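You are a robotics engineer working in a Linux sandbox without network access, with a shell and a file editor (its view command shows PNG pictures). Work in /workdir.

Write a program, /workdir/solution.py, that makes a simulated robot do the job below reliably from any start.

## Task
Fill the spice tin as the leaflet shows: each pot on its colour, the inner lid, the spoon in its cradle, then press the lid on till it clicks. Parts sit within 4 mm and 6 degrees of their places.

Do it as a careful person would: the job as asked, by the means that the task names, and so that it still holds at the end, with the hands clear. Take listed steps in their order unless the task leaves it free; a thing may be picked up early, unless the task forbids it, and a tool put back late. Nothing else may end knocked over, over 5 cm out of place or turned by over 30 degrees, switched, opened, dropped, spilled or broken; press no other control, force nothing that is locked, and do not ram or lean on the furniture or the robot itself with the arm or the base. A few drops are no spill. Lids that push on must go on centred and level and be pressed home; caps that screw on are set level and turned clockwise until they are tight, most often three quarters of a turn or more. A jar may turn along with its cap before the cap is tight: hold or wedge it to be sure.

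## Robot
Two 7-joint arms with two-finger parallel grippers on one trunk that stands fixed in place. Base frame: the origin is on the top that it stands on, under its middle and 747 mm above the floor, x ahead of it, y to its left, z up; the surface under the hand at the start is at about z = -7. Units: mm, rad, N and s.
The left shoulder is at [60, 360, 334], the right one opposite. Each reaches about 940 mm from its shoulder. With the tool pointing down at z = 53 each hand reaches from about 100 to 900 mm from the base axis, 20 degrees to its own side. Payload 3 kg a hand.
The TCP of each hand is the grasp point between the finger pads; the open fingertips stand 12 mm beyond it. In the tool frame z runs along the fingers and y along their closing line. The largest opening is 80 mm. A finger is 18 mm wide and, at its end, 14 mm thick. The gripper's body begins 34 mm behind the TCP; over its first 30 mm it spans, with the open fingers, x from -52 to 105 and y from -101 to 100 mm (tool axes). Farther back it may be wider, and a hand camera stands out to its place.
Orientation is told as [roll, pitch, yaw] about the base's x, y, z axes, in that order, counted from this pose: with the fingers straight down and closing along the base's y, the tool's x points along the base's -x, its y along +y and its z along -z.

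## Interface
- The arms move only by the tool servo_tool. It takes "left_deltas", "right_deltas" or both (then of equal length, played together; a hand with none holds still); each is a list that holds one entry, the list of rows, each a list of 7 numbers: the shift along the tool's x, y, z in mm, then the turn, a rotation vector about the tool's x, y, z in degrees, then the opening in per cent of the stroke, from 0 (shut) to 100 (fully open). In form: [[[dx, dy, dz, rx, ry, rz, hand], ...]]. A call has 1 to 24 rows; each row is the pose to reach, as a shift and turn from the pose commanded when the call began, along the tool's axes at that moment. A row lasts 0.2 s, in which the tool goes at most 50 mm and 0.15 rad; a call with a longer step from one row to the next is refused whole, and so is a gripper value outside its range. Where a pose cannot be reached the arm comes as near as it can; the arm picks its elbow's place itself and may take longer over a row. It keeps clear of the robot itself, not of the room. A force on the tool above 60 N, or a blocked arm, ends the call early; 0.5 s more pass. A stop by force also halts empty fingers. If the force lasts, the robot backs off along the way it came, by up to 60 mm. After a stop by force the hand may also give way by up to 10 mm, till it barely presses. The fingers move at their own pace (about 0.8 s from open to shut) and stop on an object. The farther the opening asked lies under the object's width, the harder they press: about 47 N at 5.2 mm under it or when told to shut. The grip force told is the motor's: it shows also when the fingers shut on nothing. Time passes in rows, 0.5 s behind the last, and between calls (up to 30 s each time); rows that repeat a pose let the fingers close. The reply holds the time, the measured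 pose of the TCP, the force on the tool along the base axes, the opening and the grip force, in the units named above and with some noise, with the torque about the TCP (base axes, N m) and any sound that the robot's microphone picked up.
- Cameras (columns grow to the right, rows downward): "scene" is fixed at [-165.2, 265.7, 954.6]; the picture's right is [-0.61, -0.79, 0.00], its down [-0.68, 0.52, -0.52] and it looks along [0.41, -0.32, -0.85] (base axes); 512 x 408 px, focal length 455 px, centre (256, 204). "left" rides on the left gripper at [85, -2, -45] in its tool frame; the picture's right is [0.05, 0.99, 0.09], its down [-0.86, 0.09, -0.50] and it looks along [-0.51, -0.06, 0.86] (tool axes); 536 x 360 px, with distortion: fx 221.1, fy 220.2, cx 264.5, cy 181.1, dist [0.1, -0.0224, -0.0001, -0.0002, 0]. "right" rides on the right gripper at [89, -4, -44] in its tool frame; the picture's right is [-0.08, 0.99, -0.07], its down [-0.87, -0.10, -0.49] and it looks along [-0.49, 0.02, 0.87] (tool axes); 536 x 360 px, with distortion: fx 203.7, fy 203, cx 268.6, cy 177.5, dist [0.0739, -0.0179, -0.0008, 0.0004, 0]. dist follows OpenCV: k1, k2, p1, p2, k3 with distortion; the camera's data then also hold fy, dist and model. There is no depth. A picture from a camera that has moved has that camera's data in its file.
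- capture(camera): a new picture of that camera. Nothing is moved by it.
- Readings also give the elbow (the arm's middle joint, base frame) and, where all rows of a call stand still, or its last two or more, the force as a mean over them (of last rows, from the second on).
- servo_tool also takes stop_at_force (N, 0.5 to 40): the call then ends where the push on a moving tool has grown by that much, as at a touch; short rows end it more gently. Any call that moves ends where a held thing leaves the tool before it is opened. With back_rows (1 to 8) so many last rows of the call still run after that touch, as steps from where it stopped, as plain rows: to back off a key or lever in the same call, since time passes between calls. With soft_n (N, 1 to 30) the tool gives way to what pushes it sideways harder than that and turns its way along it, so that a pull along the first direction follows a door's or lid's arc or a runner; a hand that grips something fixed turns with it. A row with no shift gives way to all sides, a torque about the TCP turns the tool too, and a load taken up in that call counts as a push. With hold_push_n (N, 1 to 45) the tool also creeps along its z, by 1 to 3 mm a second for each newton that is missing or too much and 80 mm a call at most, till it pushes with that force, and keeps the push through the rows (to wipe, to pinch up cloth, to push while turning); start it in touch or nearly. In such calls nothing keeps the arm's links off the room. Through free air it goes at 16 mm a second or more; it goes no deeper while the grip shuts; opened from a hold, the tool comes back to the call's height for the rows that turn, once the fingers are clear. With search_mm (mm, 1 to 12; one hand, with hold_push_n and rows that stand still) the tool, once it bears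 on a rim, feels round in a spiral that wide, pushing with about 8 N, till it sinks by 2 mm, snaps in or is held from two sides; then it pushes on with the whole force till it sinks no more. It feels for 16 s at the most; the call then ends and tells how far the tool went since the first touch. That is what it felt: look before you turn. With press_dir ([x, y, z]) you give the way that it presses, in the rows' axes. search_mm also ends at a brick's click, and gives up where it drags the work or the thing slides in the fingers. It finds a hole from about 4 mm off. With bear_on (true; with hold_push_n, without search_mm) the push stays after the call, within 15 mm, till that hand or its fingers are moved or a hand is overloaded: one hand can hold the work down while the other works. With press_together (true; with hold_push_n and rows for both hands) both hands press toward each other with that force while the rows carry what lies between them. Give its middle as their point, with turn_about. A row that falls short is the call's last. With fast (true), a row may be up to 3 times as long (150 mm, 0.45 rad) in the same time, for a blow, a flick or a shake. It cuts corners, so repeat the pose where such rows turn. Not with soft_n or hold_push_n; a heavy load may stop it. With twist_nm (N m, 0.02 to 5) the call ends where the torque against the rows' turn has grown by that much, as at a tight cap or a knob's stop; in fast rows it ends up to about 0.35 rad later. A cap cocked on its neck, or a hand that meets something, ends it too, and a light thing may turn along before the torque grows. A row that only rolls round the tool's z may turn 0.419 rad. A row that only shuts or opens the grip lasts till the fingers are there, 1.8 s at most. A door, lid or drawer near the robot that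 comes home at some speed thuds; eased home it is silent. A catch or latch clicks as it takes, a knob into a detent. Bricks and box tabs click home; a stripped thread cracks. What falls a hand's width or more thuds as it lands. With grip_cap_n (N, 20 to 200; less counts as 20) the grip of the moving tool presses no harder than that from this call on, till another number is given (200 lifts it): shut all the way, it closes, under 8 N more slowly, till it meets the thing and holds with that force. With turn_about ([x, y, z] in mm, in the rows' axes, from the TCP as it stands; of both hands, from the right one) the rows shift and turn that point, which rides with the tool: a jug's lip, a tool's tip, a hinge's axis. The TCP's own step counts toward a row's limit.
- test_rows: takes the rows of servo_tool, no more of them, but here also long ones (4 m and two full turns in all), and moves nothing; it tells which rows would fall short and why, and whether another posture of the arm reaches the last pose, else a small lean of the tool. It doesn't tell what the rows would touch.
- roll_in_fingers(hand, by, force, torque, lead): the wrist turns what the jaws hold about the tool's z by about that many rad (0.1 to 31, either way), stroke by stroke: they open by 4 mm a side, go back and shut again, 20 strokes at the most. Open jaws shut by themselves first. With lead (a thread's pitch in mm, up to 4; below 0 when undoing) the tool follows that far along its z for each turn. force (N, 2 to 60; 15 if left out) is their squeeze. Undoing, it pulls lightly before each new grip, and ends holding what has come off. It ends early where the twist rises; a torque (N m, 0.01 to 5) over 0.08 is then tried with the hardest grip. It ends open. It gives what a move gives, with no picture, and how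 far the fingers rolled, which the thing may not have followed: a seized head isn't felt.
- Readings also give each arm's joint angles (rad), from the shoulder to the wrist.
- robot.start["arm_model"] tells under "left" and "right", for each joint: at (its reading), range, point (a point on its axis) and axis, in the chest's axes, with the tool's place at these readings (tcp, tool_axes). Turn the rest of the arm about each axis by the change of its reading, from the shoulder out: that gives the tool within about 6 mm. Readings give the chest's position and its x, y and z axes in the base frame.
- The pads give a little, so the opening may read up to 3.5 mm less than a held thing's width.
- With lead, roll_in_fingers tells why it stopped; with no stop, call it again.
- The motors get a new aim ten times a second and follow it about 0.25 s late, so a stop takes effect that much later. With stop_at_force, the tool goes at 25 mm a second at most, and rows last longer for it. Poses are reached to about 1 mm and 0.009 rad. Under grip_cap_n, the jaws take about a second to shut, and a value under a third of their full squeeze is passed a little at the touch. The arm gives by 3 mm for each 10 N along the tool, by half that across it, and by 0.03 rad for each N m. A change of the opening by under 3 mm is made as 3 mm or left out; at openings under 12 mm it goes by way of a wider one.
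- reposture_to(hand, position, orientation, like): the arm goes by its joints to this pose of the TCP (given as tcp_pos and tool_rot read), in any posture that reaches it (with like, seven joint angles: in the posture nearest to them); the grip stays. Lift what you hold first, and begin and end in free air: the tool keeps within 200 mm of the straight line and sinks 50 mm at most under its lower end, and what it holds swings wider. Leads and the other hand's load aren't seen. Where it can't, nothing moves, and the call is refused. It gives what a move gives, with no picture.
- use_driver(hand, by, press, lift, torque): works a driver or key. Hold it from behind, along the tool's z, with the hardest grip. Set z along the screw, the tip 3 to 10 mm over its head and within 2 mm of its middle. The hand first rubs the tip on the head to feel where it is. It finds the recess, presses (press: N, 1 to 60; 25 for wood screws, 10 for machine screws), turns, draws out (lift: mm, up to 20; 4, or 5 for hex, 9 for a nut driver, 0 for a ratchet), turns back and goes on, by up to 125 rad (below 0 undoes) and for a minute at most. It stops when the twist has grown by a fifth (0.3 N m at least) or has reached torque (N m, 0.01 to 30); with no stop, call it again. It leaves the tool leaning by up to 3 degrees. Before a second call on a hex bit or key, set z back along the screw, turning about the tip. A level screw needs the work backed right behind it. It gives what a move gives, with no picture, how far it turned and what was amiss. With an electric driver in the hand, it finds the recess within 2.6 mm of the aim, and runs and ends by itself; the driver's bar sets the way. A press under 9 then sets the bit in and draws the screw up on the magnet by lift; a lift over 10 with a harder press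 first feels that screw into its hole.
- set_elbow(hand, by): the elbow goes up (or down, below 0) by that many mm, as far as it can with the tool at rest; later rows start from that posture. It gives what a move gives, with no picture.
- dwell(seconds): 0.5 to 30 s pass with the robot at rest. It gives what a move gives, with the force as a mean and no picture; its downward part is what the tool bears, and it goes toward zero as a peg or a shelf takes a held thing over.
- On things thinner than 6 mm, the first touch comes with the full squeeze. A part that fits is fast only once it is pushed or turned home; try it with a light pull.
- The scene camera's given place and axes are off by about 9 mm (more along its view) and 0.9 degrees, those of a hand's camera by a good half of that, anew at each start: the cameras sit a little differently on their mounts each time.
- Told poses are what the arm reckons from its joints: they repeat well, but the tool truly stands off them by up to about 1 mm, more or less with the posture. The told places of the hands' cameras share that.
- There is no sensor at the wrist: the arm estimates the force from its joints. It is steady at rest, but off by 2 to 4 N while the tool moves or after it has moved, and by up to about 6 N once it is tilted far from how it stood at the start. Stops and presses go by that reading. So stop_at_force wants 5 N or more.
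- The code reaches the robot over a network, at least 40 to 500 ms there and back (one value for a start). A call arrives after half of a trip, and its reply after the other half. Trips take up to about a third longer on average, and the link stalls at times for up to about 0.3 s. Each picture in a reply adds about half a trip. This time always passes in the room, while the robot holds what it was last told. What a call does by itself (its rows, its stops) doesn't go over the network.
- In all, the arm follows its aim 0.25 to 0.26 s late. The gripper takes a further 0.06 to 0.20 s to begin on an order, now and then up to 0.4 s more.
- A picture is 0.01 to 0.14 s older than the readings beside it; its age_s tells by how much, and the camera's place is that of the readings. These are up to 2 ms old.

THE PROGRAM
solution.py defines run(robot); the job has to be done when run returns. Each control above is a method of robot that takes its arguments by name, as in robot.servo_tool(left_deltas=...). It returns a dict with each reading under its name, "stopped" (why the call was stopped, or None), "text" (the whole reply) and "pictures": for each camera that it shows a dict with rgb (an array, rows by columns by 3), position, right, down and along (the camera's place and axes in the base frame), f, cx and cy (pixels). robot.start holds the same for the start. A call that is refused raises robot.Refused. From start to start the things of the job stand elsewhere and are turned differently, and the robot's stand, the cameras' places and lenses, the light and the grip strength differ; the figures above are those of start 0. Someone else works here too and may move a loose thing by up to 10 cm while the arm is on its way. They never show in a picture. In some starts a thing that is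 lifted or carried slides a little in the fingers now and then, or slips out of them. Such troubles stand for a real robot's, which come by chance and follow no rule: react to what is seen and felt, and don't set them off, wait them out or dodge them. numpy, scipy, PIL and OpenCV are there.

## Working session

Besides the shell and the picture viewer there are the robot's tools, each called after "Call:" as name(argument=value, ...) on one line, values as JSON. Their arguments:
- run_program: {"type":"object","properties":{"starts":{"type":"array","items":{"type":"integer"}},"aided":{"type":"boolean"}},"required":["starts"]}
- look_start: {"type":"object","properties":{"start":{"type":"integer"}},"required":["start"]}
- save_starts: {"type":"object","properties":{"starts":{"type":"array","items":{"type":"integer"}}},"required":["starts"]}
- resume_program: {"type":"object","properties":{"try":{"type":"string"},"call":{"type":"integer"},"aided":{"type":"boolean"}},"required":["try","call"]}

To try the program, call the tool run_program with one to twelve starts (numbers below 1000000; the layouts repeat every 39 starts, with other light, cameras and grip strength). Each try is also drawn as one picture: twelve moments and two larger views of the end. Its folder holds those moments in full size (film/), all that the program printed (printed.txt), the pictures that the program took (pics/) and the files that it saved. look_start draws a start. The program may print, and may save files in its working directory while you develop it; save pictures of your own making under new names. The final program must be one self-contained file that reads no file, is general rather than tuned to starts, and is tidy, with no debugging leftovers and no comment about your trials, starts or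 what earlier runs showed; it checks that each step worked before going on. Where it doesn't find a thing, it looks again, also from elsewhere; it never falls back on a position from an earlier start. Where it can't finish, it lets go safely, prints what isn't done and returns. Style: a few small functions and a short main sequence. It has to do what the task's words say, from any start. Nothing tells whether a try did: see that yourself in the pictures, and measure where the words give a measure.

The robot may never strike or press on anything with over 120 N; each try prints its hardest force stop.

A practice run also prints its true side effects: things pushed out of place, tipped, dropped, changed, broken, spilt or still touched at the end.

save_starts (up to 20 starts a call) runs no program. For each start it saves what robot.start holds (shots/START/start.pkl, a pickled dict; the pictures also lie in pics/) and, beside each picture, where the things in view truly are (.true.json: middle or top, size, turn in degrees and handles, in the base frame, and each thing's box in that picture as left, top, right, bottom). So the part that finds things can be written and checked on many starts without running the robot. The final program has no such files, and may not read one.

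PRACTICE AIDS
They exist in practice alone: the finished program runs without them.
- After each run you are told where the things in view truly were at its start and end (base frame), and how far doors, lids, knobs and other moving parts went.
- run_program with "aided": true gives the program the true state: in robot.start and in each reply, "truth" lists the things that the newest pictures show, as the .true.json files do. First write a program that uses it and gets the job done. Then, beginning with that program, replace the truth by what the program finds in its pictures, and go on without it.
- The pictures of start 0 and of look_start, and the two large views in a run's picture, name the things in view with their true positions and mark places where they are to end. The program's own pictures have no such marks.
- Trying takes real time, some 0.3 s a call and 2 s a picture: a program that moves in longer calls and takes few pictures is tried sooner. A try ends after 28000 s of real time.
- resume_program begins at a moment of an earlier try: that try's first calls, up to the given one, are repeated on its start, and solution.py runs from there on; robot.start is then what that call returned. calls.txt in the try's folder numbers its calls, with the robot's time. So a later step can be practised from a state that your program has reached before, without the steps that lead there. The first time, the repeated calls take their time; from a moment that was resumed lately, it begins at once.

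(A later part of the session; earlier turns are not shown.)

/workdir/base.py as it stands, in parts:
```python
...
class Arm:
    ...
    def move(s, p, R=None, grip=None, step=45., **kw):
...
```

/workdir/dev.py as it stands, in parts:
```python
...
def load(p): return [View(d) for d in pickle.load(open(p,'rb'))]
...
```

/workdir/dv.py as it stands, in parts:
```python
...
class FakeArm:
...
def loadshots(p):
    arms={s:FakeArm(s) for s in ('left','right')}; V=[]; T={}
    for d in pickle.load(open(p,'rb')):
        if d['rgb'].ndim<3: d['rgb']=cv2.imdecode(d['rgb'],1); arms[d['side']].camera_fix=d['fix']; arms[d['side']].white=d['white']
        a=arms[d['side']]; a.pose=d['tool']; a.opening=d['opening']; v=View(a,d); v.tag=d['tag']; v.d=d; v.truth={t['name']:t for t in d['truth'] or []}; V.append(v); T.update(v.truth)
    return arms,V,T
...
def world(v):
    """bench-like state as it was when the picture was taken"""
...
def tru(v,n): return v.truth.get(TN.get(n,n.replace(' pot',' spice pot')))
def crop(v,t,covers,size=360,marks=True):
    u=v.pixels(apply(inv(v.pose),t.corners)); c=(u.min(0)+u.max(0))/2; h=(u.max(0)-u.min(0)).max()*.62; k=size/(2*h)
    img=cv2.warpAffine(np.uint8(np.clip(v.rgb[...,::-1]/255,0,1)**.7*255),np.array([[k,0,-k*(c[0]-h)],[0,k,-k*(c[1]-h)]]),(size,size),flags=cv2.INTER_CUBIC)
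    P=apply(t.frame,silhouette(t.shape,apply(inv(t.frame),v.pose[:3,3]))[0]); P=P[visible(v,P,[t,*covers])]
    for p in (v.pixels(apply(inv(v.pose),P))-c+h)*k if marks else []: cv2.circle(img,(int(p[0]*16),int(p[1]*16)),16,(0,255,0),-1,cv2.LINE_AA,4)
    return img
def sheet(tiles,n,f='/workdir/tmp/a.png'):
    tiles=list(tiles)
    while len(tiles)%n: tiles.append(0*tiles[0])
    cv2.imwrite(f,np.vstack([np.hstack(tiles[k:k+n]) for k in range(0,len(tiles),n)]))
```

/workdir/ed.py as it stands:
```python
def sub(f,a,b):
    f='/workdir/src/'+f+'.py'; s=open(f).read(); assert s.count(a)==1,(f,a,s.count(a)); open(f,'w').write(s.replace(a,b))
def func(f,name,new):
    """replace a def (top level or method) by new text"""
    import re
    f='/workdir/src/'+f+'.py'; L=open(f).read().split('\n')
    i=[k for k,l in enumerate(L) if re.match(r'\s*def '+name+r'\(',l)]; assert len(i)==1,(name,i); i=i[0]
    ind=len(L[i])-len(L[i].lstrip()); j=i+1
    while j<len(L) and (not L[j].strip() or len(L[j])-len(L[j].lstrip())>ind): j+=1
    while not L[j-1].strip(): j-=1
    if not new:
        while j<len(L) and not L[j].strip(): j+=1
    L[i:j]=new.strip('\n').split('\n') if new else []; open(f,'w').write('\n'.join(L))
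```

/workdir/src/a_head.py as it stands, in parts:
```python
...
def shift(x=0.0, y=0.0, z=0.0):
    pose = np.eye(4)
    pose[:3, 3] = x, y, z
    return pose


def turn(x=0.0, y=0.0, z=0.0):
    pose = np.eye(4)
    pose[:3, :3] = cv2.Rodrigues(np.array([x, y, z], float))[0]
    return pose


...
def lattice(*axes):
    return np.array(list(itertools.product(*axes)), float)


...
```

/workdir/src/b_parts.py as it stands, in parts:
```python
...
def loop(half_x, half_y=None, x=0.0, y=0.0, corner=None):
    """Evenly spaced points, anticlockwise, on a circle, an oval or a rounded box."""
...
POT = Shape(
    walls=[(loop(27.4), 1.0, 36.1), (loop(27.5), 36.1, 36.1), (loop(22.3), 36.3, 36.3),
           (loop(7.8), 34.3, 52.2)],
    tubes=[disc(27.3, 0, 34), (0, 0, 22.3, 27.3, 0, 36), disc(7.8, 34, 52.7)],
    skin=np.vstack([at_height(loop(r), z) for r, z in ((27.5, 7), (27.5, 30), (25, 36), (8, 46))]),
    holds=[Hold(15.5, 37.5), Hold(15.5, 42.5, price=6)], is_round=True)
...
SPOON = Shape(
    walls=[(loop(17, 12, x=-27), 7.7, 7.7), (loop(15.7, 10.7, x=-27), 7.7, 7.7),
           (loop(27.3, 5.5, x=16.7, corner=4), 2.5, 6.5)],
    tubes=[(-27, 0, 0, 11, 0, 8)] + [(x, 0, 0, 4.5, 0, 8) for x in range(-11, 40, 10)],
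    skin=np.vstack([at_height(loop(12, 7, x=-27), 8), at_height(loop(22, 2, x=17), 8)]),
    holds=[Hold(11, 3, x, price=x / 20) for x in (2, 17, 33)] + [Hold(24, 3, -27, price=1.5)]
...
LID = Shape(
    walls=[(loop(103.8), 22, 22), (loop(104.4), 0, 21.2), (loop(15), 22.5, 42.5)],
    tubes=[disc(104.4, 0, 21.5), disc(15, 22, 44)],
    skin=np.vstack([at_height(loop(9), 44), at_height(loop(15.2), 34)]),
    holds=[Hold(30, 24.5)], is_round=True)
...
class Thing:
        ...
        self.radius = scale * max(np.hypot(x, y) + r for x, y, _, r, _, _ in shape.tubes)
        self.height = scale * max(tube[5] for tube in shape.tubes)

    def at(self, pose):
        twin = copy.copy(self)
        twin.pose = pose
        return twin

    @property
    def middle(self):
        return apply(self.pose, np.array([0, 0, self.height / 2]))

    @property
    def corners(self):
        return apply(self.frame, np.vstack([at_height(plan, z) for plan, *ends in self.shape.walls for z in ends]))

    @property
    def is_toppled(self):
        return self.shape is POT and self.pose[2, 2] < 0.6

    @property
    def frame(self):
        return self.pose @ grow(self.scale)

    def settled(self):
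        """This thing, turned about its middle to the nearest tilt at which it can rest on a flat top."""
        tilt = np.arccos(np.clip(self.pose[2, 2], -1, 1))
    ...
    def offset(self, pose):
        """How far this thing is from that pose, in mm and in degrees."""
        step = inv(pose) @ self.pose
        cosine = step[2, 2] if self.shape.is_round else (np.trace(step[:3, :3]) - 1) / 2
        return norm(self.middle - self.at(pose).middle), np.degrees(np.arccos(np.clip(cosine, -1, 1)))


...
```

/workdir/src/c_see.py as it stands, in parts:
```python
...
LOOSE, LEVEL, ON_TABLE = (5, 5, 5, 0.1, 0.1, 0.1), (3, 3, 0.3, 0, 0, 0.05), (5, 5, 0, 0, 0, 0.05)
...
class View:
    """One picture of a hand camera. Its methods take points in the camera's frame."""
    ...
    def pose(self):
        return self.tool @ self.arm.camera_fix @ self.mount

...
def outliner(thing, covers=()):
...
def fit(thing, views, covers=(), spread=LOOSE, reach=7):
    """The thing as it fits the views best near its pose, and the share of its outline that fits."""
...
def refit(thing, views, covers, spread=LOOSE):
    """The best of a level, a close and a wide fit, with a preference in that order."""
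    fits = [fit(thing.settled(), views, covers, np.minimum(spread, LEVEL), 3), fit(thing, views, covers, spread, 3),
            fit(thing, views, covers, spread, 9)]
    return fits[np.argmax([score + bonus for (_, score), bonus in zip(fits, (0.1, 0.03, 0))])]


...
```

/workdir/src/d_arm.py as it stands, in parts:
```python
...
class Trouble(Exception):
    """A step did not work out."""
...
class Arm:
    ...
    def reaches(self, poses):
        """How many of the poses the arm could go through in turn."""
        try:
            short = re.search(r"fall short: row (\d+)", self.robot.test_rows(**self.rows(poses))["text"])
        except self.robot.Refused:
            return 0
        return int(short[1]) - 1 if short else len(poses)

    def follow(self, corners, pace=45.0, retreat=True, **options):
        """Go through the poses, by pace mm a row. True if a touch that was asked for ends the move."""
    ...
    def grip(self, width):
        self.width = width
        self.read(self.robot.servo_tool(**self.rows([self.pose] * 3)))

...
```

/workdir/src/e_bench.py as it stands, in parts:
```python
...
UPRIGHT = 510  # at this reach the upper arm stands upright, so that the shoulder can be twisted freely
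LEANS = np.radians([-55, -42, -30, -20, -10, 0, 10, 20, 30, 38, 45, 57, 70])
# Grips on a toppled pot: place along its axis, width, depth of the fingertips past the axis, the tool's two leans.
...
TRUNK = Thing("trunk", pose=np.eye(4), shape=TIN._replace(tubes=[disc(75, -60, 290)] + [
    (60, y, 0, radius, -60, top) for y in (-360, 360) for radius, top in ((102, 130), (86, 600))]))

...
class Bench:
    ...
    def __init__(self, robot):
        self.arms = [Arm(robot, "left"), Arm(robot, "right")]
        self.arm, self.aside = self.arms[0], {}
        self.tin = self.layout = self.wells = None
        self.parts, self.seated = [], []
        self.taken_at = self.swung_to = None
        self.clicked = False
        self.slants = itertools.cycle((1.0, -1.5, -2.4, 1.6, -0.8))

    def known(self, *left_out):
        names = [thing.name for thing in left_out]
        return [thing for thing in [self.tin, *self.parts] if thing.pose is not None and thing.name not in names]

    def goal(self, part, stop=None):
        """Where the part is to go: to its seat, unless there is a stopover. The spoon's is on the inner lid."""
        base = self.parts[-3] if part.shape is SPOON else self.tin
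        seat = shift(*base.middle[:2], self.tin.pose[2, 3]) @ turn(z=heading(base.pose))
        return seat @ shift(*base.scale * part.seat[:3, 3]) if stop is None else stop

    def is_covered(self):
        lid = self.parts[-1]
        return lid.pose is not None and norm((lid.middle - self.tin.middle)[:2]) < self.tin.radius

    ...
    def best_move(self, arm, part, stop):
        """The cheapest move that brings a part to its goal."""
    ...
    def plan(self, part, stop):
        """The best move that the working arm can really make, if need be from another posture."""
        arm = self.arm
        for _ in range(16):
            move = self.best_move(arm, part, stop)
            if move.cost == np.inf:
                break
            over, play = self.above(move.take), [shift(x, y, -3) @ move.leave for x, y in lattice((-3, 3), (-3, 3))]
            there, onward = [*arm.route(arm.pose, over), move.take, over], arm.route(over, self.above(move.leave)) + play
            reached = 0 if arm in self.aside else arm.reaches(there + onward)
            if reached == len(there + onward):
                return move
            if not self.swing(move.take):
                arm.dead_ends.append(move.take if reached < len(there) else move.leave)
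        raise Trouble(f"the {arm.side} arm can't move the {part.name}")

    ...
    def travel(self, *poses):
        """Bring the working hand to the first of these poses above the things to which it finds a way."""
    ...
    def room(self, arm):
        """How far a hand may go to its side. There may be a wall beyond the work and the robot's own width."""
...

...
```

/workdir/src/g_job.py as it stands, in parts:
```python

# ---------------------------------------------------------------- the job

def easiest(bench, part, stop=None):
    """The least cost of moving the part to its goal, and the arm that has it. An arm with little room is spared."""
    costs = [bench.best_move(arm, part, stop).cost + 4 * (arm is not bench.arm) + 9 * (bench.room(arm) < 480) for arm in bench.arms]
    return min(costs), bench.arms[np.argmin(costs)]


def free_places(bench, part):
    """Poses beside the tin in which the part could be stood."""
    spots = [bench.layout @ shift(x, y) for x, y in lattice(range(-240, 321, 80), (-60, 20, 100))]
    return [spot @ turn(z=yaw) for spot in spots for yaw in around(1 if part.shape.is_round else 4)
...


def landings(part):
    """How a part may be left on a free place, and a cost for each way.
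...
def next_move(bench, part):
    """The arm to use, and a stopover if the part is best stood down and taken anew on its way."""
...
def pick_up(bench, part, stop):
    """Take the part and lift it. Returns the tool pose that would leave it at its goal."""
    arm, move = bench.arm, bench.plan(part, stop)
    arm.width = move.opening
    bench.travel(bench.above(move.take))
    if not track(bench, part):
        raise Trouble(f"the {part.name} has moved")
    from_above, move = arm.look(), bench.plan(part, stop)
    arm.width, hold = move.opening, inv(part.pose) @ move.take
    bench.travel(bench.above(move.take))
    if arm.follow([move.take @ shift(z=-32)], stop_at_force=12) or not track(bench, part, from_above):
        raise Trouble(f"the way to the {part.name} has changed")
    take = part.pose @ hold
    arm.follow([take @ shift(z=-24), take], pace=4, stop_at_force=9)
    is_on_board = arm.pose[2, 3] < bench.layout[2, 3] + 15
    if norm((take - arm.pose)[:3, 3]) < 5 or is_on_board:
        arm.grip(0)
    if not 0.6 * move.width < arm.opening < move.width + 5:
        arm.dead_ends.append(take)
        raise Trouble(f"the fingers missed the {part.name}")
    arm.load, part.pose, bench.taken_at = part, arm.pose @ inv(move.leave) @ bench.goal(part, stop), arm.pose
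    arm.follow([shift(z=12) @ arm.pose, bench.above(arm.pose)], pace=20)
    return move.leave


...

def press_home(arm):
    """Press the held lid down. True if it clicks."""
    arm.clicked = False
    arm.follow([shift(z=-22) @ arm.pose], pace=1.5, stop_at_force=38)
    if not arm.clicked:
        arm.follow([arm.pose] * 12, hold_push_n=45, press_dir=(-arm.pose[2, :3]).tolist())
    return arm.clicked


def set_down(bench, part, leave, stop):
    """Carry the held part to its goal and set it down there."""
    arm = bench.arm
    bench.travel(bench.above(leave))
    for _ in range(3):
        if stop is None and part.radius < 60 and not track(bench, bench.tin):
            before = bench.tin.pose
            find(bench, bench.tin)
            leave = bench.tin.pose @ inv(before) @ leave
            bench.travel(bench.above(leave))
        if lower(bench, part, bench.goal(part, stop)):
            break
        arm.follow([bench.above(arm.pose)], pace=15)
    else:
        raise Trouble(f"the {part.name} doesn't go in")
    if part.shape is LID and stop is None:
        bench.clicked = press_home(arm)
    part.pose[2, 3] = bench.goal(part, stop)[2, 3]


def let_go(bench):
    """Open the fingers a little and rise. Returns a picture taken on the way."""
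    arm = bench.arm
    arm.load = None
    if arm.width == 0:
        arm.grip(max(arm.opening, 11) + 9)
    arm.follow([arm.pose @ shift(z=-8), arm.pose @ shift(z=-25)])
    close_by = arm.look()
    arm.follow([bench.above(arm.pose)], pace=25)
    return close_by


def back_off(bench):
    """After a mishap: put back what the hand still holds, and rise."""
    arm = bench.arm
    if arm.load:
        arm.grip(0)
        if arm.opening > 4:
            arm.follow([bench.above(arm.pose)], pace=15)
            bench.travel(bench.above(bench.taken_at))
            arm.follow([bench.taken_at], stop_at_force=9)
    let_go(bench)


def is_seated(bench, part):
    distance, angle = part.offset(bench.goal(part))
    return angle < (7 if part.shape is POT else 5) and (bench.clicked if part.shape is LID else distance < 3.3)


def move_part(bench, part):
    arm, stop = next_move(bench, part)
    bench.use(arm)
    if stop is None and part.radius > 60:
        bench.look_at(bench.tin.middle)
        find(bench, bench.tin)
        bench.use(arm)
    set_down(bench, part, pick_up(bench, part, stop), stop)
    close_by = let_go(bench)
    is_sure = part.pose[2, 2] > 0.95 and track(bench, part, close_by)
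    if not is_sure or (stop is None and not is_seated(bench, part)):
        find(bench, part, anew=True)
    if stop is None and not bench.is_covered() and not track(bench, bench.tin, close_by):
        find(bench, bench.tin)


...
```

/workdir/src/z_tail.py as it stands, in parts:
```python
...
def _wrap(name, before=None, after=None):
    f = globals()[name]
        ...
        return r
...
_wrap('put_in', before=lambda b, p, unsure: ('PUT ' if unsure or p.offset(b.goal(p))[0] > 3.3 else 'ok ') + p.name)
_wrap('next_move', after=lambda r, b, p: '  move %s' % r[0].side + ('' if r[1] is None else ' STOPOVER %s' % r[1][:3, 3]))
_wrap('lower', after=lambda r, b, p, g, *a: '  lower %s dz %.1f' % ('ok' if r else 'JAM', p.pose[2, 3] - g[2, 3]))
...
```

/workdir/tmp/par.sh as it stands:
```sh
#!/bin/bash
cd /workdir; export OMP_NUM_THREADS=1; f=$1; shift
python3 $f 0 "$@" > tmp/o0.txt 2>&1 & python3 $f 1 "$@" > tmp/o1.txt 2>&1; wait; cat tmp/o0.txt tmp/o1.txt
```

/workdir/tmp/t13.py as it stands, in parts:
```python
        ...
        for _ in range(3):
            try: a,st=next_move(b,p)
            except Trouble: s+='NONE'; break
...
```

```bash
cd /workdir && cat > tmp/e2.py <<'E'
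from ed import *
sub('e_bench','[-55, -42, -30, -20, -10, 0, 10, 20, 30, 38, 45, 57, 70]','[-55, -43, -36, -28, -20, -10, 0, 10, 20, 26, 32, 38, 45, 57, 70]')
sub('e_bench','((102, 130), (86, 600))','((104, 130), (86, 600))')
sub('e_bench','''        self.clicked = False
''','')
func('e_bench','above','''
    @property
    def clearance(self):
        """The height of a hand from which a held part passes over the tin."""
        return self.layout[2, 3] + 130 * self.tin.scale + 12

    def above(self, poses):
        lifted = np.array(poses)
        lifted[..., 2, 3] = np.maximum(poses[..., 2, 3], self.clearance)
        return lifted
''')
sub('e_bench','''                break
            over, play''','''                break
            arm.width = move.opening
            over, play''')
func('d_arm','rise','''
    def rise(self, height, pace=45.0):
        """Go up to that height, aslant if the way straight up is barred."""
        lift, aside = height - self.pose[2, 3], (-160, -80, -30, 0, 30, 80, 160)
        if lift > 3:
            tops = [shift(*way) @ self.pose for way in sorted(lattice(aside, aside, [lift]), key=norm)]
            self.follow([next((top for top in tops if self.reaches([top])), tops[0])], pace)
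''')
sub('g_job','''# ---------------------------------------------------------------- the job
''','''# ---------------------------------------------------------------- the job

Step = namedtuple("Step", "cost part arm stop")
NO_STEP = Step(np.inf, None, None, None)
AWKWARD, VERY_AWKWARD = 32, 75


def cheapest(*steps):
    return min(steps, key=lambda step: step.cost)

''')
func('g_job','easiest','''
def easiest(bench, part, stop=None):
    """The cheapest step that brings the part to its goal. An arm with little room is spared."""
    return cheapest(*(
        Step(bench.best_move(arm, part, stop).cost + 4 * (arm is not bench.arm) + 9 * (bench.room(arm) < 480),
             part, arm, stop) for arm in bench.arms))
''')
func('g_job','next_move','''
def stopover(bench, part, best):
    """The cheapest step that stands the part down where it can be taken anew, unless the given step is cheaper."""
    for place in free_places(bench, part):
        onward = easiest(bench, part.at(place)).cost + 5
        for landing, extra in landings(part):
            if onward + extra + 12 < best.cost:
                step = easiest(bench, part, place @ landing)
                best = cheapest(best, step._replace(cost=step.cost + onward + extra))
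    return best


def next_step(bench, part):
    """Bring the part to its seat, or to a stopover, or else first move a neighbour out of the way."""
    step = NO_STEP if bench.is_covered() or part.is_toppled else easiest(bench, part)
    if step.cost > AWKWARD:
        step = stopover(bench, part, step)
    for other in bench.known(part, bench.tin, *bench.seated) if step.cost > VERY_AWKWARD else []:
        if other.distance(part.middle) < 80 and (aside := stopover(bench, other, NO_STEP)).cost < VERY_AWKWARD:
            return aside
    if step.cost == np.inf:
        raise Trouble(f"the {part.name} is out of reach")
    return step
''')
sub('g_job','''    arm.width = move.opening
    bench.travel''','''    bench.travel''')
sub('g_job','arm.width, hold = move.opening, inv(part.pose) @ move.take','hold = inv(part.pose) @ move.take')
sub('g_job','''    arm.follow([shift(z=12) @ arm.pose, bench.above(arm.pose)], pace=20)
''','''    arm.follow([shift(z=12) @ arm.pose], pace=8)
    arm.rise(bench.clearance, pace=20)
''')
func('g_job','press_home','''
def press_home(arm):
    """Press the held lid down, harder each time, till it clicks."""
    for preload in (0, 3, 5):
        if not arm.clicked:
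            arm.follow([shift(z=-preload) @ arm.pose], pace=2)
            arm.follow([shift(z=-20) @ arm.pose], pace=1, stop_at_force=37)
''')
sub('g_job','''        arm.follow([bench.above(arm.pose)], pace=15)
    else:''','''        arm.rise(bench.clearance, pace=15)
    else:''')
sub('g_job','bench.clicked = press_home(arm)','press_home(arm)')
sub('g_job','arm.follow([bench.above(arm.pose)], pace=25)','arm.rise(bench.clearance, pace=25)')
func('g_job','back_off','''
def back_off(bench):
    """After a mishap: set down what the hand still holds, if possible where it was taken, and rise."""
    arm = bench.arm
    if arm.load:
        arm.grip(0)
    if arm.load and arm.opening > 4 and not is_closed(bench):
        with suppress(Trouble):
            arm.rise(bench.clearance, pace=15)
            bench.travel(bench.above(bench.taken_at))
        with suppress(Trouble):
            arm.follow([shift(z=(bench.taken_at - arm.pose)[2, 3]) @ arm.pose], stop_at_force=9)
    let_go(bench)
''')
func('g_job','is_seated','''
def is_closed(bench):
    return bench.is_covered() and any(arm.clicked for arm in bench.arms)


def is_seated(bench, part):
    if part.shape is LID:
        return is_closed(bench)
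    distance, angle = part.offset(bench.goal(part))
    return distance < 3.3 and angle < (7 if part.shape is POT else 5)
''')
sub('g_job','''def move_part(bench, part):
    arm, stop = next_move(bench, part)
''','''def move_part(bench, step):
    _, part, arm, stop = step
''')
sub('g_job','move_part(bench, part)','move_part(bench, next_step(bench, part))')
sub('g_job','''    arm = bench.arm
    bench.travel(bench.above(leave))
    for _''','''    arm = bench.arm
    bench.travel(bench.above(leave))
    for _''')
sub('z_tail',"""_wrap('next_move', after=lambda r, b, p: '  move %s' % r[0].side + ('' if r[1] is None else ' STOPOVER %s' % r[1][:3, 3]))""",
"""_wrap('next_step', after=lambda r, b, p: '  move %s' % r.arm.side + ('' if r.stop is None else ' STOPOVER %s %s c%.0f' % (r.part.name[:3], r.stop[:3, 3], r.cost)))""")
E
PYTHONPATH=. python3 tmp/e2.py && sed -i 's/try: a,st=next_move(b,p)/try: _,q,a,st=next_step(b,p)/' tmp/t13.py && cat tmp/u2.py tmp/u3.py && grep -h heard runs/0[12]*/log.txt | grep -o "heard: [a-z ,]*" | sort | uniq -c
```

```text
import sys; sys.path.insert(0,'/workdir')
from dv import *
# collect spoon cases: (views, bench, truth)
cases=[]
for f in sorted(glob.glob('runs/021*/shots.pkl')+glob.glob('runs/01[5-9]*/shots.pkl')):
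    D=pickle.load(open(f,'rb')); keep=[]
    for i,d in enumerate(D):
        t=[t for t in d['truth'] or [] if t['name']=='brass spice spoon']
        if t and 'spoon' in d['things'] and d['things']['spoon'] is not None and 'inner lid' in d['seated'] and norm(np.array(t[0]['centre'])-d['tool'][:3,3])<200 and t[0]['tilt']<2: keep.append(dict(d,idx=i,run=f.split('/')[1]))
    cases+=keep[:14]
pickle.dump(cases,open('tmp/spoon.pkl','wb')); print(len(cases))
import sys; sys.path.insert(0,'/workdir')
from dv import *
V=[]
for d in pickle.load(open('tmp/spoon.pkl','rb')):
    d['rgb']=cv2.imdecode(d['rgb'],1); a=FakeArm(d['side']); a.camera_fix=d['fix']; a.white=d['white']; a.pose=d['tool']; a.opening=d['opening']
    v=View(a,d); v.d=d; v.truth={t['name']:t for t in d['truth']}; V.append(v)
B=(loop(17, 12, x=-27), 7.7, 7.7); H=(loop(27.3, 5.5, x=16.7, corner=4), 1.5, 7)
def I(d,z=7.7): return (loop(17-d,12-d,x=-27),z,z)
def HH(w,lo,hi,l=27.3): return (loop(l, w, x=16.7, corner=min(4,w-.5)), lo, hi)
def O(d,z=7.7): return (loop(17+d,12+d,x=-27),z,z)
variants={'in1.3':[B,I(1.3),H],'in1.0':[B,I(1.0),H],'1.3,h2':[B,I(1.3),H,HH(4.2,8,8,26)],'1.3,h2b':[B,I(1.3),H,HH(4.2,7.5,7.5,26)],'1.3,h2c':[B,I(1.3),H,HH(3.8,8,8,25.6)],
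 'o.2':[O(.2),I(1.3),H,HH(4.2,8,8,26)],'z8':[O(0,8),I(1.3,8),H,HH(4.2,8,8,26)],'h6':[B,I(1.3),HH(5.5,1.5,6),HH(4.2,8,8,26)],'h2.5':[B,I(1.3),HH(5.5,2.5,6.5),HH(4.2,8,8,26)],'hb':[B,I(1.3),HH(5.5,2.5,6.5)]}
for k,(name,walls) in enumerate(variants.items()):
    if k%2!=int(sys.argv[1]): continue
    rng=np.random.default_rng(0); E=[]
    for v in V:
        b=world(v); t=tru(v,'spoon'); sp=b.T['spoon']; sp.shape=SPOON._replace(walls=walls)
        c=np.array(t['centre']); tp=sp.at(shift(*c+rng.normal(0,1,3)*(1,1,0))@turn(z=np.radians(t['yaw']+rng.normal(0,1)))@shift(z=-sp.height/2))
        cov=[x for x in b.known(sp)]
        f,s=fit(tp,[v],cov,LOOSE,3); g,s2=fit(tp,[v],cov,LEVEL,3); r,s3=refit(tp,[v],cov)
        if len(outliner(tp,cov)(v,inv(v.pose)@tp.frame)[0])>20: E.append([(f.middle-c)[2],np.degrees(np.arccos(f.pose[2,2])),s,s2,norm(r.middle-c),norm((g.middle-c)[:2])])
    E=np.array(E); print('%-10s free dz mean %.1f sd %.1f tilt %.1f  sc %.2f level sc %.2f min %.2f | refit err mean %.2f >2.5: %d >4: %d | lev xy %.2f'%(name,E[:,0].mean(),E[:,0].std(),E[:,1].mean(),E[:,2].mean(),E[:,3].mean(),np.quantile(E[:,3],.03),E[:,4].mean(),(E[:,4]>2.5).sum(),(E[:,4]>4).sum(),E[:,5].mean()),len(E))
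      3 heard: snap
     15 heard: snap 
      1 heard: thud
      3 heard: thud 
```

```bash
cd /workdir && for s in 24 31 38 32 26 28 29 34 23 36; do echo == $s; grep -E "(track|SEEK|found).* spoon" runs/024_start$s/log.txt | cut -c1-170; done
```

```text
== 24
         found spoon c[249.4  99.3  14.8] yaw-87.7 tilt0.0 ERR [ 0.4  0.3 -0.2] dyaw 0.3 ttilt 0
 474.2   track #67 ok sc0.57 mm0.18 spoon c[249.9  99.5  14.8] yaw-87.2 tilt0.0 ERR [ 0.9  0.5 -0.2] dyaw 0.8 ttilt 0 (0.1s)
 480.8   track #68 ok sc0.52 mm0.20 spoon c[249.7  99.5  14.7] yaw-87.1 tilt0.0 ERR [ 0.7  0.5 -0.3] dyaw 0.9 ttilt 0 (0.1s)
 490.7   track held #69 ok sc0.73 mm-1.00 spoon c[279.1 303.3 123.7] yaw-87.8 tilt0.0 ERR [ 0.1 -0.7  0.7] dyaw 0.2 ttilt 0 (0.1s)
 500.8   track #71 ok sc0.70 mm0.20 spoon c[278.7 303.7  68.4] yaw-86.7 tilt6.1 ERR [-0.3 -0.3 -1.6] dyaw 1.3 ttilt 0 (0.1s)
 512.4   SEEK #74 True spoon c[279.4 304.5  69.1] yaw-86.5 tilt0.0 ERR [ 0.4  0.5 -0.9] dyaw 1.5 ttilt 0 (4.4s)
 528.9   track #77 ok sc0.70 mm0.22 spoon c[278.3 304.9  67.4] yaw-89.1 tilt9.0 ERR [-0.7  0.9 -2.6] dyaw -1.1 ttilt 0 (0.1s)
 540.9   SEEK #82 True spoon c[278.4 304.9  72.1] yaw-90.3 tilt0.0 ERR [-0.6  0.9  2.1] dyaw -2.3 ttilt 0 (5.6s)
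== 31
         found spoon c[243.3  54.9  18.2] yaw-75.3 tilt0.0 ERR [ 4.3 -1.1 -2.8] dyaw 10.7 ttilt 0
 536.6   track #71 ok sc0.63 mm0.14 spoon c[240.2  55.2  15.3] yaw-85.6 tilt1.4 ERR [ 1.2 -0.8 -5.7] dyaw 0.4 ttilt 0 (0.1s)
 544.9   track #72 ok sc0.66 mm0.16 spoon c[239.4  55.9  21.1] yaw-86.2 tilt3.7 ERR [ 0.4 -0.1  0.1] dyaw -0.2 ttilt 0 (0.1s)
 556.1   track held #73 ok sc0.71 mm-1.00 spoon c[258.9 256.9 133.8] yaw-85.8 tilt0.0 ERR [-1.1 -0.1 -0.2] dyaw -0.8 ttilt 4 (0.1s)
 568.7   track #75 ok sc0.81 mm0.16 spoon c[261.1 256.9  77. ] yaw-86.3 tilt10.3 ERR [ 0.1 -0.1 -1. ] dyaw 0.7 ttilt 0 (0.1s)
 588.4   SEEK #78 True spoon c[261.3 256.7  79.5] yaw-85.3 tilt0.0 ERR [ 0.3 -0.3  1.5] dyaw 1.7 ttilt 0 (3.8s)
 606.7   track #81 ok sc0.73 mm0.18 spoon c[261.8 256.6  79.4] yaw-85.2 tilt0.0 ERR [ 0.8 -0.4  1.4] dyaw 1.8 ttilt 0 (0.2s)
== 38
         found spoon c[ 197.3 -281.2   16.3] yaw84.1 tilt0.0 ERR [-0.7 -0.2 -0.7] dyaw -0.9 ttilt 0
 402.4   track #68 ok sc0.65 mm0.12 spoon c[ 197.1 -280.8   16.3] yaw84.7 tilt0.0 ERR [-0.9  0.2 -0.7] dyaw -0.3 ttilt 0 (0.1s)
 408.7   track #69 ok sc0.76 mm0.11 spoon c[ 197.1 -280.8   16.5] yaw84.6 tilt0.0 ERR [-0.9  0.2 -0.5] dyaw -0.4 ttilt 0 (0.1s)
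 421.9   track held #70 ok sc0.72 mm-1.00 spoon c[252.  -75.7 137.8] yaw-95.6 tilt0.0 ERR [ 0.  -0.7  0.8] dyaw 0.4 ttilt 0 (0.1s)
 431.5   track #72 ok sc0.82 mm0.25 spoon c[253.4 -76.9  76.5] yaw-94.9 tilt8.4 ERR [ 0.4 -0.9 -0.5] dyaw 0.1 ttilt 0 (0.1s)
 446.4   SEEK #75 True spoon c[253.7 -77.   78.8] yaw-93.6 tilt0.0 ERR [ 0.7 -1.   1.8] dyaw 1.4 ttilt 0 (10.3s)
 467.9   track #78 ok sc0.61 mm0.11 spoon c[254.  -76.1  78.6] yaw-93.1 tilt0.0 ERR [ 1.  -0.1  1.6] dyaw 1.9 ttilt 0 (0.2s)
== 32
         found spoon c[ 220.5 -272.8   15.4] yaw-86.5 tilt0.0 ERR [-0.5  0.2  0.4] dyaw 0.5 ttilt 0
 372.7   track #61 ok sc0.51 mm0.20 spoon c[ 221.5 -273.4   14.8] yaw-86.0 tilt4.2 ERR [ 0.5 -0.4 -0.2] dyaw 1.0 ttilt 0 (0.1s)
 380.0   track #62 ok sc0.59 mm0.24 spoon c[ 221.8 -273.2   12.3] yaw-86.3 tilt10.4 ERR [ 0.8 -0.2 -2.7] dyaw 0.7 ttilt 0 (0.1s)
== 26
         found spoon c[ 253.7 -275.3   17.5] yaw-72.3 tilt0.0 ERR [ 3.7 -0.3 -1.5] dyaw 11.7 ttilt 0
 417.2   track #68 LOST sc0.36 mm-1.00 spoon c[ 253.7 -275.3   17.5] yaw-72.3 tilt0.0 ERR [ 3.7 -0.3 -1.5] dyaw 11.7 ttilt 0 (0.1s)
 434.7   SEEK #73 True spoon c[ 249.  -275.7   17.3] yaw-84.1 tilt0.0 ERR [-1.  -0.7 -1.7] dyaw -0.1 ttilt 0 (19.2s)
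 463.3   track #74 ok sc0.41 mm0.17 spoon c[ 248.7 -273.9   17.3] yaw-84.5 tilt0.0 ERR [-1.3  1.1 -1.7] dyaw -0.5 ttilt 0 (0.1s)
 469.8   track #75 ok sc0.58 mm0.32 spoon c[ 248.6 -273.4   16.9] yaw-84.3 tilt3.2 ERR [-1.4  1.6 -2.1] dyaw -0.3 ttilt 0 (0.1s)
 478.8   track held #76 ok sc0.64 mm-1.00 spoon c[260.7 -75.8 144.4] yaw-85.4 tilt3.7 ERR [-0.3  0.2  1.4] dyaw -0.4 ttilt 3 (0.1s)
 488.4   track #78 ok sc0.80 mm0.15 spoon c[259.9 -72.8  77.7] yaw-83.8 tilt2.0 ERR [-0.1  0.2 -1.3] dyaw 0.2 ttilt 0 (0.1s)
 500.3   track #81 ok sc0.64 mm0.13 spoon c[260.5 -73.5  78.1] yaw-82.6 tilt0.0 ERR [ 0.5 -0.5 -0.9] dyaw 1.4 ttilt 0 (0.1s)
== 28
         found spoon c[ 252.8 -246.5   14.1] yaw89.4 tilt0.0 ERR [-0.2  0.5  1.1] dyaw -0.6 ttilt 0
 503.5   track #76 ok sc0.51 mm0.10 spoon c[ 253.2 -247.1   14. ] yaw89.9 tilt0.0 ERR [ 0.2 -0.1  1. ] dyaw -0.1 ttilt 0 (0.1s)
 509.7   track #77 ok sc0.55 mm0.11 spoon c[ 252.9 -246.8   14. ] yaw89.6 tilt0.0 ERR [-0.1  0.2  1. ] dyaw -0.4 ttilt 0 (0.1s)
 523.5   track held #78 ok sc0.68 mm-1.00 spoon c[288.9 -41.4 127.5] yaw-90.3 tilt0.0 ERR [-0.1 -0.4  1.5] dyaw -0.3 ttilt 0 (0.1s)
 533.7   track #80 ok sc0.72 mm0.13 spoon c[289.2 -41.7  69.4] yaw-91.1 tilt0.0 ERR [ 0.2 -0.7  0.4] dyaw -0.1 ttilt 0 (0.1s)
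 543.1   track #83 ok sc0.67 mm0.11 spoon c[289.5 -41.3  69.8] yaw-90.2 tilt0.0 ERR [ 0.5 -0.3  0.8] dyaw 0.8 ttilt 0 (0.1s)
== 29
         found spoon c[248.8  -7.9  20.3] yaw-90.5 tilt0.0 ERR [-0.2 -0.9  0.3] dyaw -0.5 ttilt 0
 498.2   track #77 ok sc0.54 mm0.16 spoon c[248.5  -7.6  20.3] yaw-90.2 tilt0.0 ERR [-0.5 -0.6  0.3] dyaw -0.2 ttilt 0 (0.1s)
 505.0   track #78 ok sc0.67 mm0.20 spoon c[248.6  -7.3  21.8] yaw-89.6 tilt5.7 ERR [-0.4 -0.3  1.8] dyaw 0.4 ttilt 0 (0.1s)
 514.6   track held #79 ok sc0.68 mm-1.00 spoon c[285.5 190.5 138.5] yaw-88.7 tilt0.0 ERR [0.5 0.5 1.5] dyaw 1.3 ttilt 6 (0.1s)
 525.2   track #81 ok sc0.78 mm0.20 spoon c[284.  190.   80.1] yaw-92.5 tilt0.0 ERR [ 0.  -1.   0.1] dyaw 0.5 ttilt 0 (0.1s)
 535.1   track #84 ok sc0.63 mm0.09 spoon c[284.7 190.   80.2] yaw-91.3 tilt0.0 ERR [ 0.7 -1.   0.2] dyaw 1.7 ttilt 0 (0.1s)
== 34
         found spoon c[259.5 143.4  15.5] yaw-91.9 tilt0.0 ERR [-0.5  0.4 -0.5] dyaw 0.1 ttilt 0
 360.2   track #59 ok sc0.62 mm0.18 spoon c[260.2 143.6  15.5] yaw-92.2 tilt0.0 ERR [ 0.2  0.6 -0.5] dyaw -0.2 ttilt 0 (0.1s)
 366.9   track #60 ok sc0.70 mm0.19 spoon c[259.8 143.3  15.5] yaw-92.4 tilt0.0 ERR [-0.2  0.3 -0.5] dyaw -0.4 ttilt 0 (0.1s)
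 376.5   track held #61 ok sc0.64 mm-1.00 spoon c[302.3 344.7 135.4] yaw-91.6 tilt3.4 ERR [ 0.3 -0.3 -0.6] dyaw 0.4 ttilt 0 (0.1s)
 386.2   track #63 ok sc0.73 mm0.22 spoon c[300.4 344.6  76.3] yaw-92.2 tilt0.0 ERR [ 0.4 -0.4  0.3] dyaw -0.2 ttilt 0 (0.1s)
 395.2   track #66 ok sc0.68 mm0.26 spoon c[299.5 344.9  76.4] yaw-94.1 tilt0.0 ERR [-0.5 -0.1  0.4] dyaw -2.1 ttilt 0 (0.1s)
== 23
         found spoon c[ 199.1 -254.7   17.8] yaw-83.8 tilt0.0 ERR [-0.9  0.3  0.8] dyaw 0.2 ttilt 0
 437.8   track #71 ok sc0.61 mm0.18 spoon c[ 201.  -255.7   17.6] yaw-83.9 tilt3.5 ERR [ 1.  -0.7  0.6] dyaw 0.1 ttilt 0 (0.1s)
 447.1   track #72 ok sc0.54 mm0.24 spoon c[ 200.9 -255.4   17.6] yaw-83.8 tilt0.0 ERR [ 0.9 -0.4  0.6] dyaw 0.2 ttilt 0 (0.1s)
 456.7   track held #73 ok sc0.70 mm-1.00 spoon c[212.4 -55.5 127.1] yaw-84.7 tilt0.0 ERR [ 0.4 -0.5  0.1] dyaw 0.3 ttilt 0 (0.1s)
 466.8   track #75 ok sc0.65 mm0.20 spoon c[211.  -56.5  72.2] yaw-86.4 tilt0.0 ERR [-1.  -0.5  0.2] dyaw -1.4 ttilt 0 (0.1s)
 477.6   track #78 ok sc0.70 mm0.10 spoon c[212.9 -56.8  72.1] yaw-84.4 tilt0.0 ERR [ 0.9 -0.8  0.1] dyaw 0.6 ttilt 0 (0.1s)
== 36
         found spoon c[ 237.7 -265.3   12.4] yaw96.6 tilt0.0 ERR [-0.3 -1.3 -1.6] dyaw -0.4 ttilt 0
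 409.0   track #62 ok sc0.58 mm0.09 spoon c[ 238.4 -263.8   12.5] yaw96.9 tilt0.0 ERR [ 0.4  0.2 -1.5] dyaw -0.1 ttilt 0 (0.1s)
 415.4   track #63 ok sc0.68 mm0.17 spoon c[ 238.2 -264.6   15.1] yaw96.5 tilt2.0 ERR [ 0.2 -0.6  1.1] dyaw -0.5 ttilt 0 (0.1s)
 427.0   track held #64 ok sc0.65 mm-1.00 spoon c[267.9 -67.3 125.2] yaw-88.1 tilt0.0 ERR [-0.1  0.7  1.2] dyaw -0.1 ttilt 2 (0.1s)
 437.3   track #66 ok sc0.76 mm0.19 spoon c[267.7 -69.3  69. ] yaw-88.5 tilt0.0 ERR [ 0.7 -0.3  0. ] dyaw 0.5 ttilt 0 (0.1s)
 448.1   track #69 ok sc0.53 mm0.10 spoon c[267.4 -69.1  68.8] yaw-89.2 tilt0.0 ERR [ 0.4 -0.1 -0.2] dyaw -0.2 ttilt 0 (0.2s)
```

```bash
cd /workdir && cat > tmp/u8.py <<'E'
import sys; sys.path.insert(0,'/workdir')
from dv import *
tiles=[]
for run,idx in (('024_start31',(74,75)),('024_start38',(71,72)),('024_start32',(61,62)),('024_start24',(70,77))):
    arms,V,T=loadshots(f'runs/{run}/shots.pkl')
    for i in idx:
        v=V[i]; b=world(v); sp=b.T['spoon']; t=tru(v,'spoon'); c=np.array(t['centre']); cov=b.known(sp)
        tp=sp.at(shift(*c)@turn(z=np.radians(t['yaw']))@shift(z=-sp.height/2))
        g,s2=fit(tp,[v],cov,LEVEL,3); f,s=fit(tp,[v],cov,LOOSE,3)
        print(run,i,'level',round(s2,2),g.middle-c,'free',round(s,2),f.middle-c,Rotation.from_matrix((inv(tp.pose)@f.pose)[:3,:3]).as_rotvec(degrees=True))
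        tiles+=[crop(v,g,cov,330,False),crop(v,g,cov,330)]
sheet(tiles,4)
E
python3 tmp/u8.py
```

```text
024_start31 74 level 0.66 [-0.38 -0.14  0.03] free 0.72 [-0.51 -0.2  -0.28] [-1.    2.84  0.76]
024_start31 75 level 0.67 [-0.09 -0.09 -0.02] free 0.78 [ 0.08 -0.06 -1.02] [5.17 2.71 0.9 ]
024_start38 71 level 0.68 [-0.09 -0.79  0.08] free 0.67 [-0.14 -1.    0.44] [-1.77  2.23  0.2 ]
024_start38 72 level 0.66 [ 0.41 -0.9   0.05] free 0.7 [ 0.39 -0.96  0.59] [-0.09  2.36  0.71]
024_start32 61 level 0.52 [ 0.45 -0.2   0.01] free 0.5 [ 0.5  -0.49 -0.25] [3.39 2.81 0.84]
024_start32 62 level 0.42 [-0.9   0.09 -0.03] free 0.52 [ 0.66  0.62 -3.28] [7.18 1.03 0.89]
024_start24 70 level 0.66 [-0.34 -0.5   0.02] free 0.7 [-0.33 -0.46 -1.13] [-3.91  3.95  1.08]
024_start24 77 level 0.6 [ 0.74  0.88 -0.  ] free 0.59 [ 0.64  1.21 -2.36] [0.3  3.18 1.34]
```

View /workdir/tmp/a.png

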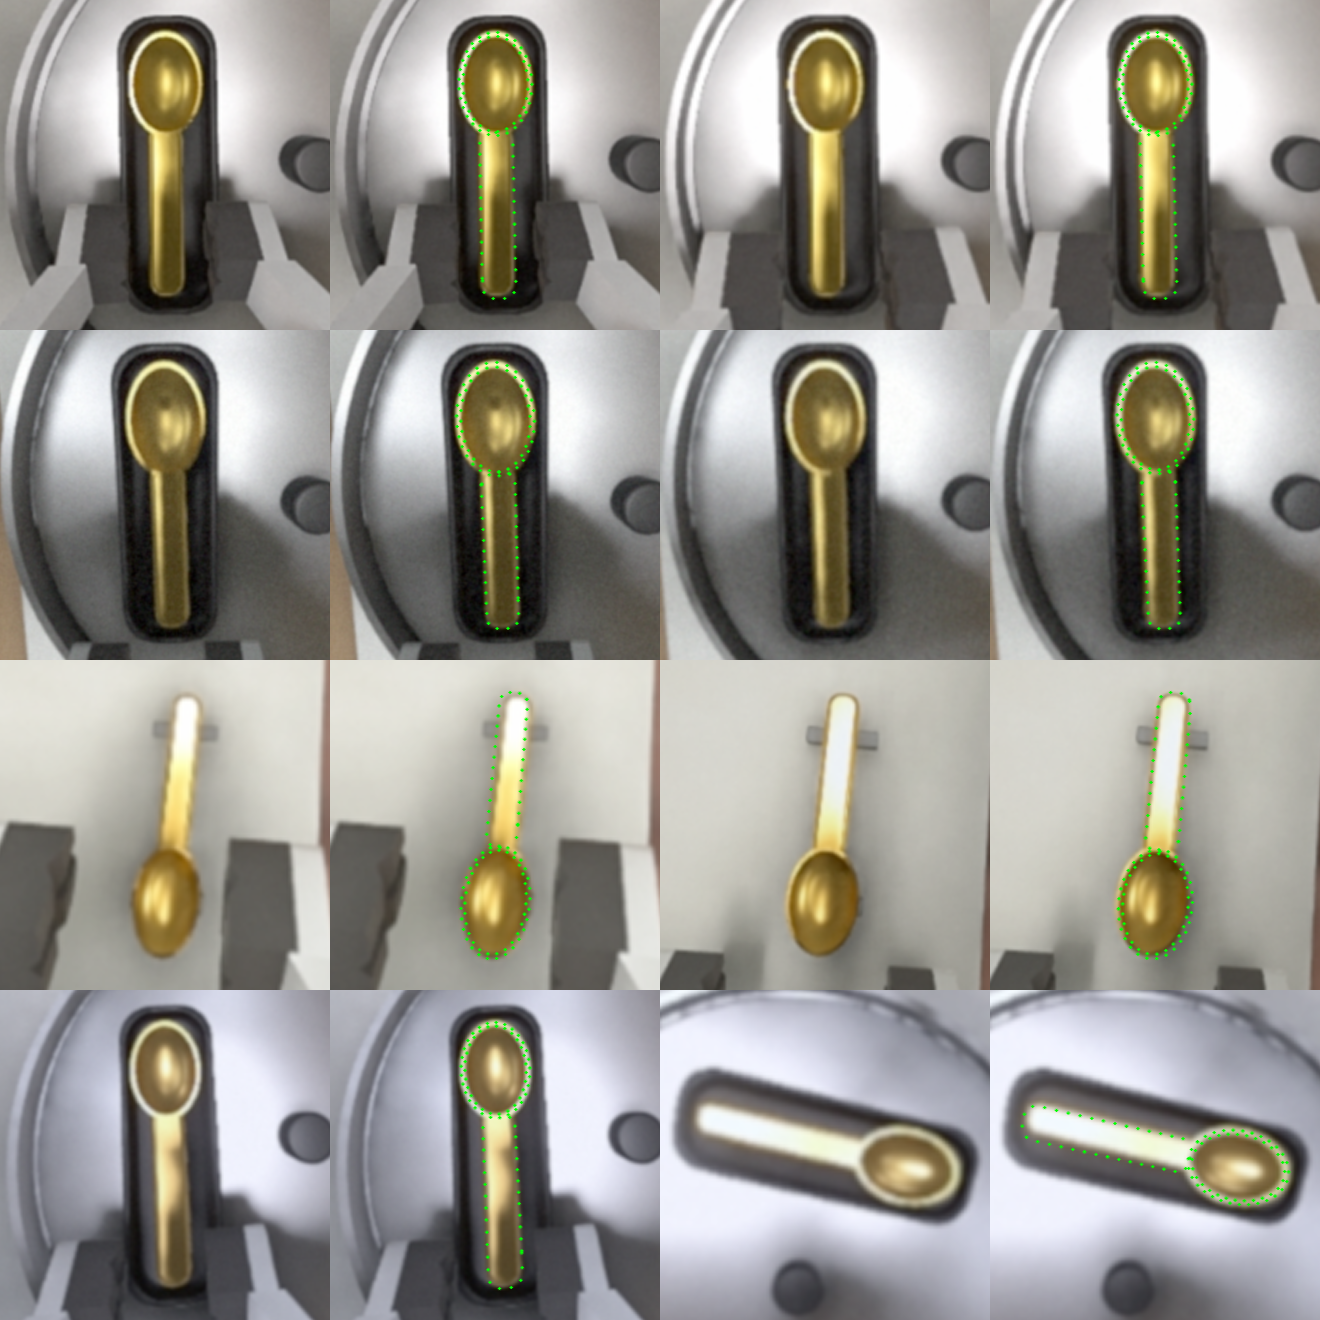

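```bash
cd /workdir && sed -i "s#glob.glob('runs/021\*/shots.pkl')#glob.glob('runs/02[14]*/shots.pkl')#" tmp/u2.py && python3 tmp/u2.py && cat > tmp/u3.py <<'E'
import sys; sys.path.insert(0,'/workdir')
from dv import *
V=[]
for d in pickle.load(open('tmp/spoon.pkl','rb')):
    d['rgb']=cv2.imdecode(d['rgb'],1); a=FakeArm(d['side']); a.camera_fix=d['fix']; a.white=d['white']; a.pose=d['tool']; a.opening=d['opening']
    v=View(a,d); v.d=d; v.truth={t['name']:t for t in d['truth']}; V.append(v)
def M(bx=17,by=12,inn=1.3,w=5.5,lo=2.5,hi=6.5,l=27.3,hx=16.7,z=7.7,zb=None,c=4): return [(loop(bx,by,x=-27),zb or z,z),(loop(bx-inn,by-inn,x=-27),z,z),(loop(l,w,x=hx,corner=c),lo,hi)]
variants=eval(sys.argv[2])
for k,kw in enumerate(variants):
    if k%2!=int(sys.argv[1]): continue
    rng=np.random.default_rng(0); E=[]; walls=M(**kw)
    for v in V:
        b=world(v); t=tru(v,'spoon'); sp=b.T['spoon']; sp.shape=SPOON._replace(walls=walls)
        c=np.array(t['centre']); tp=sp.at(shift(*c+rng.normal(0,1,3)*(1,1,0))@turn(z=np.radians(t['yaw']+rng.normal(0,1)))@shift(z=-sp.height/2))
        cov=[x for x in b.known(sp)]
        if len(outliner(tp,cov)(v,inv(v.pose)@tp.frame)[0])<=40: continue
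        f,s=fit(tp,[v],cov,LOOSE,3); g,s2=fit(tp,[v],cov,LEVEL,3); r,s3=refit(tp,[v],cov)
        rv=Rotation.from_matrix((inv(tp.pose)@f.pose)[:3,:3]).as_rotvec(degrees=True)
        E.append([(f.middle-c)[2],rv[0],rv[1],s,s2,norm(r.middle-c),norm((g.middle-c)[:2]),np.degrees(np.arccos(min(1,r.pose[2,2])))])
    E=np.array(E); print('dz %.1f sd %.1f roll sd %.1f pitch %.1f sd %.1f sc %.3f lev %.3f min %.2f | refit err %.2f >2.5: %d tilt>5: %d | xy %.2f'%(E[:,0].mean(),E[:,0].std(),E[:,1].std(),E[:,2].mean(),E[:,2].std(),E[:,3].mean(),E[:,4].mean(),np.quantile(E[:,4],.03),E[:,5].mean(),(E[:,5]>2.5).sum(),(E[:,7]>5).sum(),E[:,6].mean()),len(E),kw)
E
time tmp/par.sh tmp/u3.py "[{},dict(w=5.2),dict(w=5.0),dict(w=5.2,by=12.2,bx=17.1,inn=1.5),dict(w=5.2,inn=1.6),dict(w=5.2,l=27.1,hx=16.5),dict(w=5.2,lo=2,hi=5),dict(w=5.3,lo=4,hi=6),dict(w=5.2,zb=6),dict(w=5.2,zb=6.5,inn=1.5)]"
```

```text
251
dz -0.5 sd 2.1 roll sd 2.3 pitch 1.4 sd 1.9 sc 0.619 lev 0.601 min 0.41 | refit err 1.24 >2.5: 16 tilt>5: 10 | xy 0.92 201 {}
dz -0.4 sd 2.7 roll sd 3.0 pitch 1.6 sd 2.0 sc 0.624 lev 0.597 min 0.39 | refit err 1.32 >2.5: 23 tilt>5: 19 | xy 0.89 201 {'w': 5.0}
dz 0.2 sd 2.5 roll sd 2.9 pitch 2.1 sd 2.2 sc 0.627 lev 0.574 min 0.38 | refit err 1.46 >2.5: 25 tilt>5: 27 | xy 0.89 201 {'w': 5.2, 'inn': 1.6}
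dz -0.0 sd 2.3 roll sd 2.6 pitch 1.0 sd 1.9 sc 0.622 lev 0.604 min 0.40 | refit err 1.22 >2.5: 13 tilt>5: 4 | xy 0.93 201 {'w': 5.2, 'lo': 2, 'hi': 5}
dz -0.5 sd 2.4 roll sd 2.9 pitch 1.7 sd 1.9 sc 0.626 lev 0.602 min 0.41 | refit err 1.31 >2.5: 22 tilt>5: 10 | xy 0.95 201 {'w': 5.2, 'zb': 6}
dz -0.5 sd 2.4 roll sd 2.8 pitch 1.6 sd 2.0 sc 0.625 lev 0.596 min 0.41 | refit err 1.36 >2.5: 24 tilt>5: 18 | xy 0.91 201 {'w': 5.2}
dz -0.7 sd 2.3 roll sd 2.6 pitch 1.6 sd 1.9 sc 0.635 lev 0.611 min 0.41 | refit err 1.35 >2.5: 23 tilt>5: 13 | xy 0.90 201 {'w': 5.2, 'by': 12.2, 'bx': 17.1, 'inn': 1.5}
dz -0.3 sd 2.4 roll sd 2.7 pitch 1.4 sd 1.9 sc 0.627 lev 0.602 min 0.42 | refit err 1.35 >2.5: 20 tilt>5: 7 | xy 0.90 201 {'w': 5.2, 'l': 27.1, 'hx': 16.5}
dz -0.4 sd 2.3 roll sd 1.7 pitch 1.6 sd 1.9 sc 0.617 lev 0.605 min 0.42 | refit err 1.19 >2.5: 14 tilt>5: 0 | xy 0.91 201 {'w': 5.3, 'lo': 4, 'hi': 6}
dz 0.1 sd 2.3 roll sd 2.8 pitch 2.2 sd 2.0 sc 0.629 lev 0.592 min 0.40 | refit err 1.36 >2.5: 25 tilt>5: 22 | xy 0.93 201 {'w': 5.2, 'zb': 6.5, 'inn': 1.5}
real	1m11.240s
user	2m18.877s
sys	0m2.498s
```

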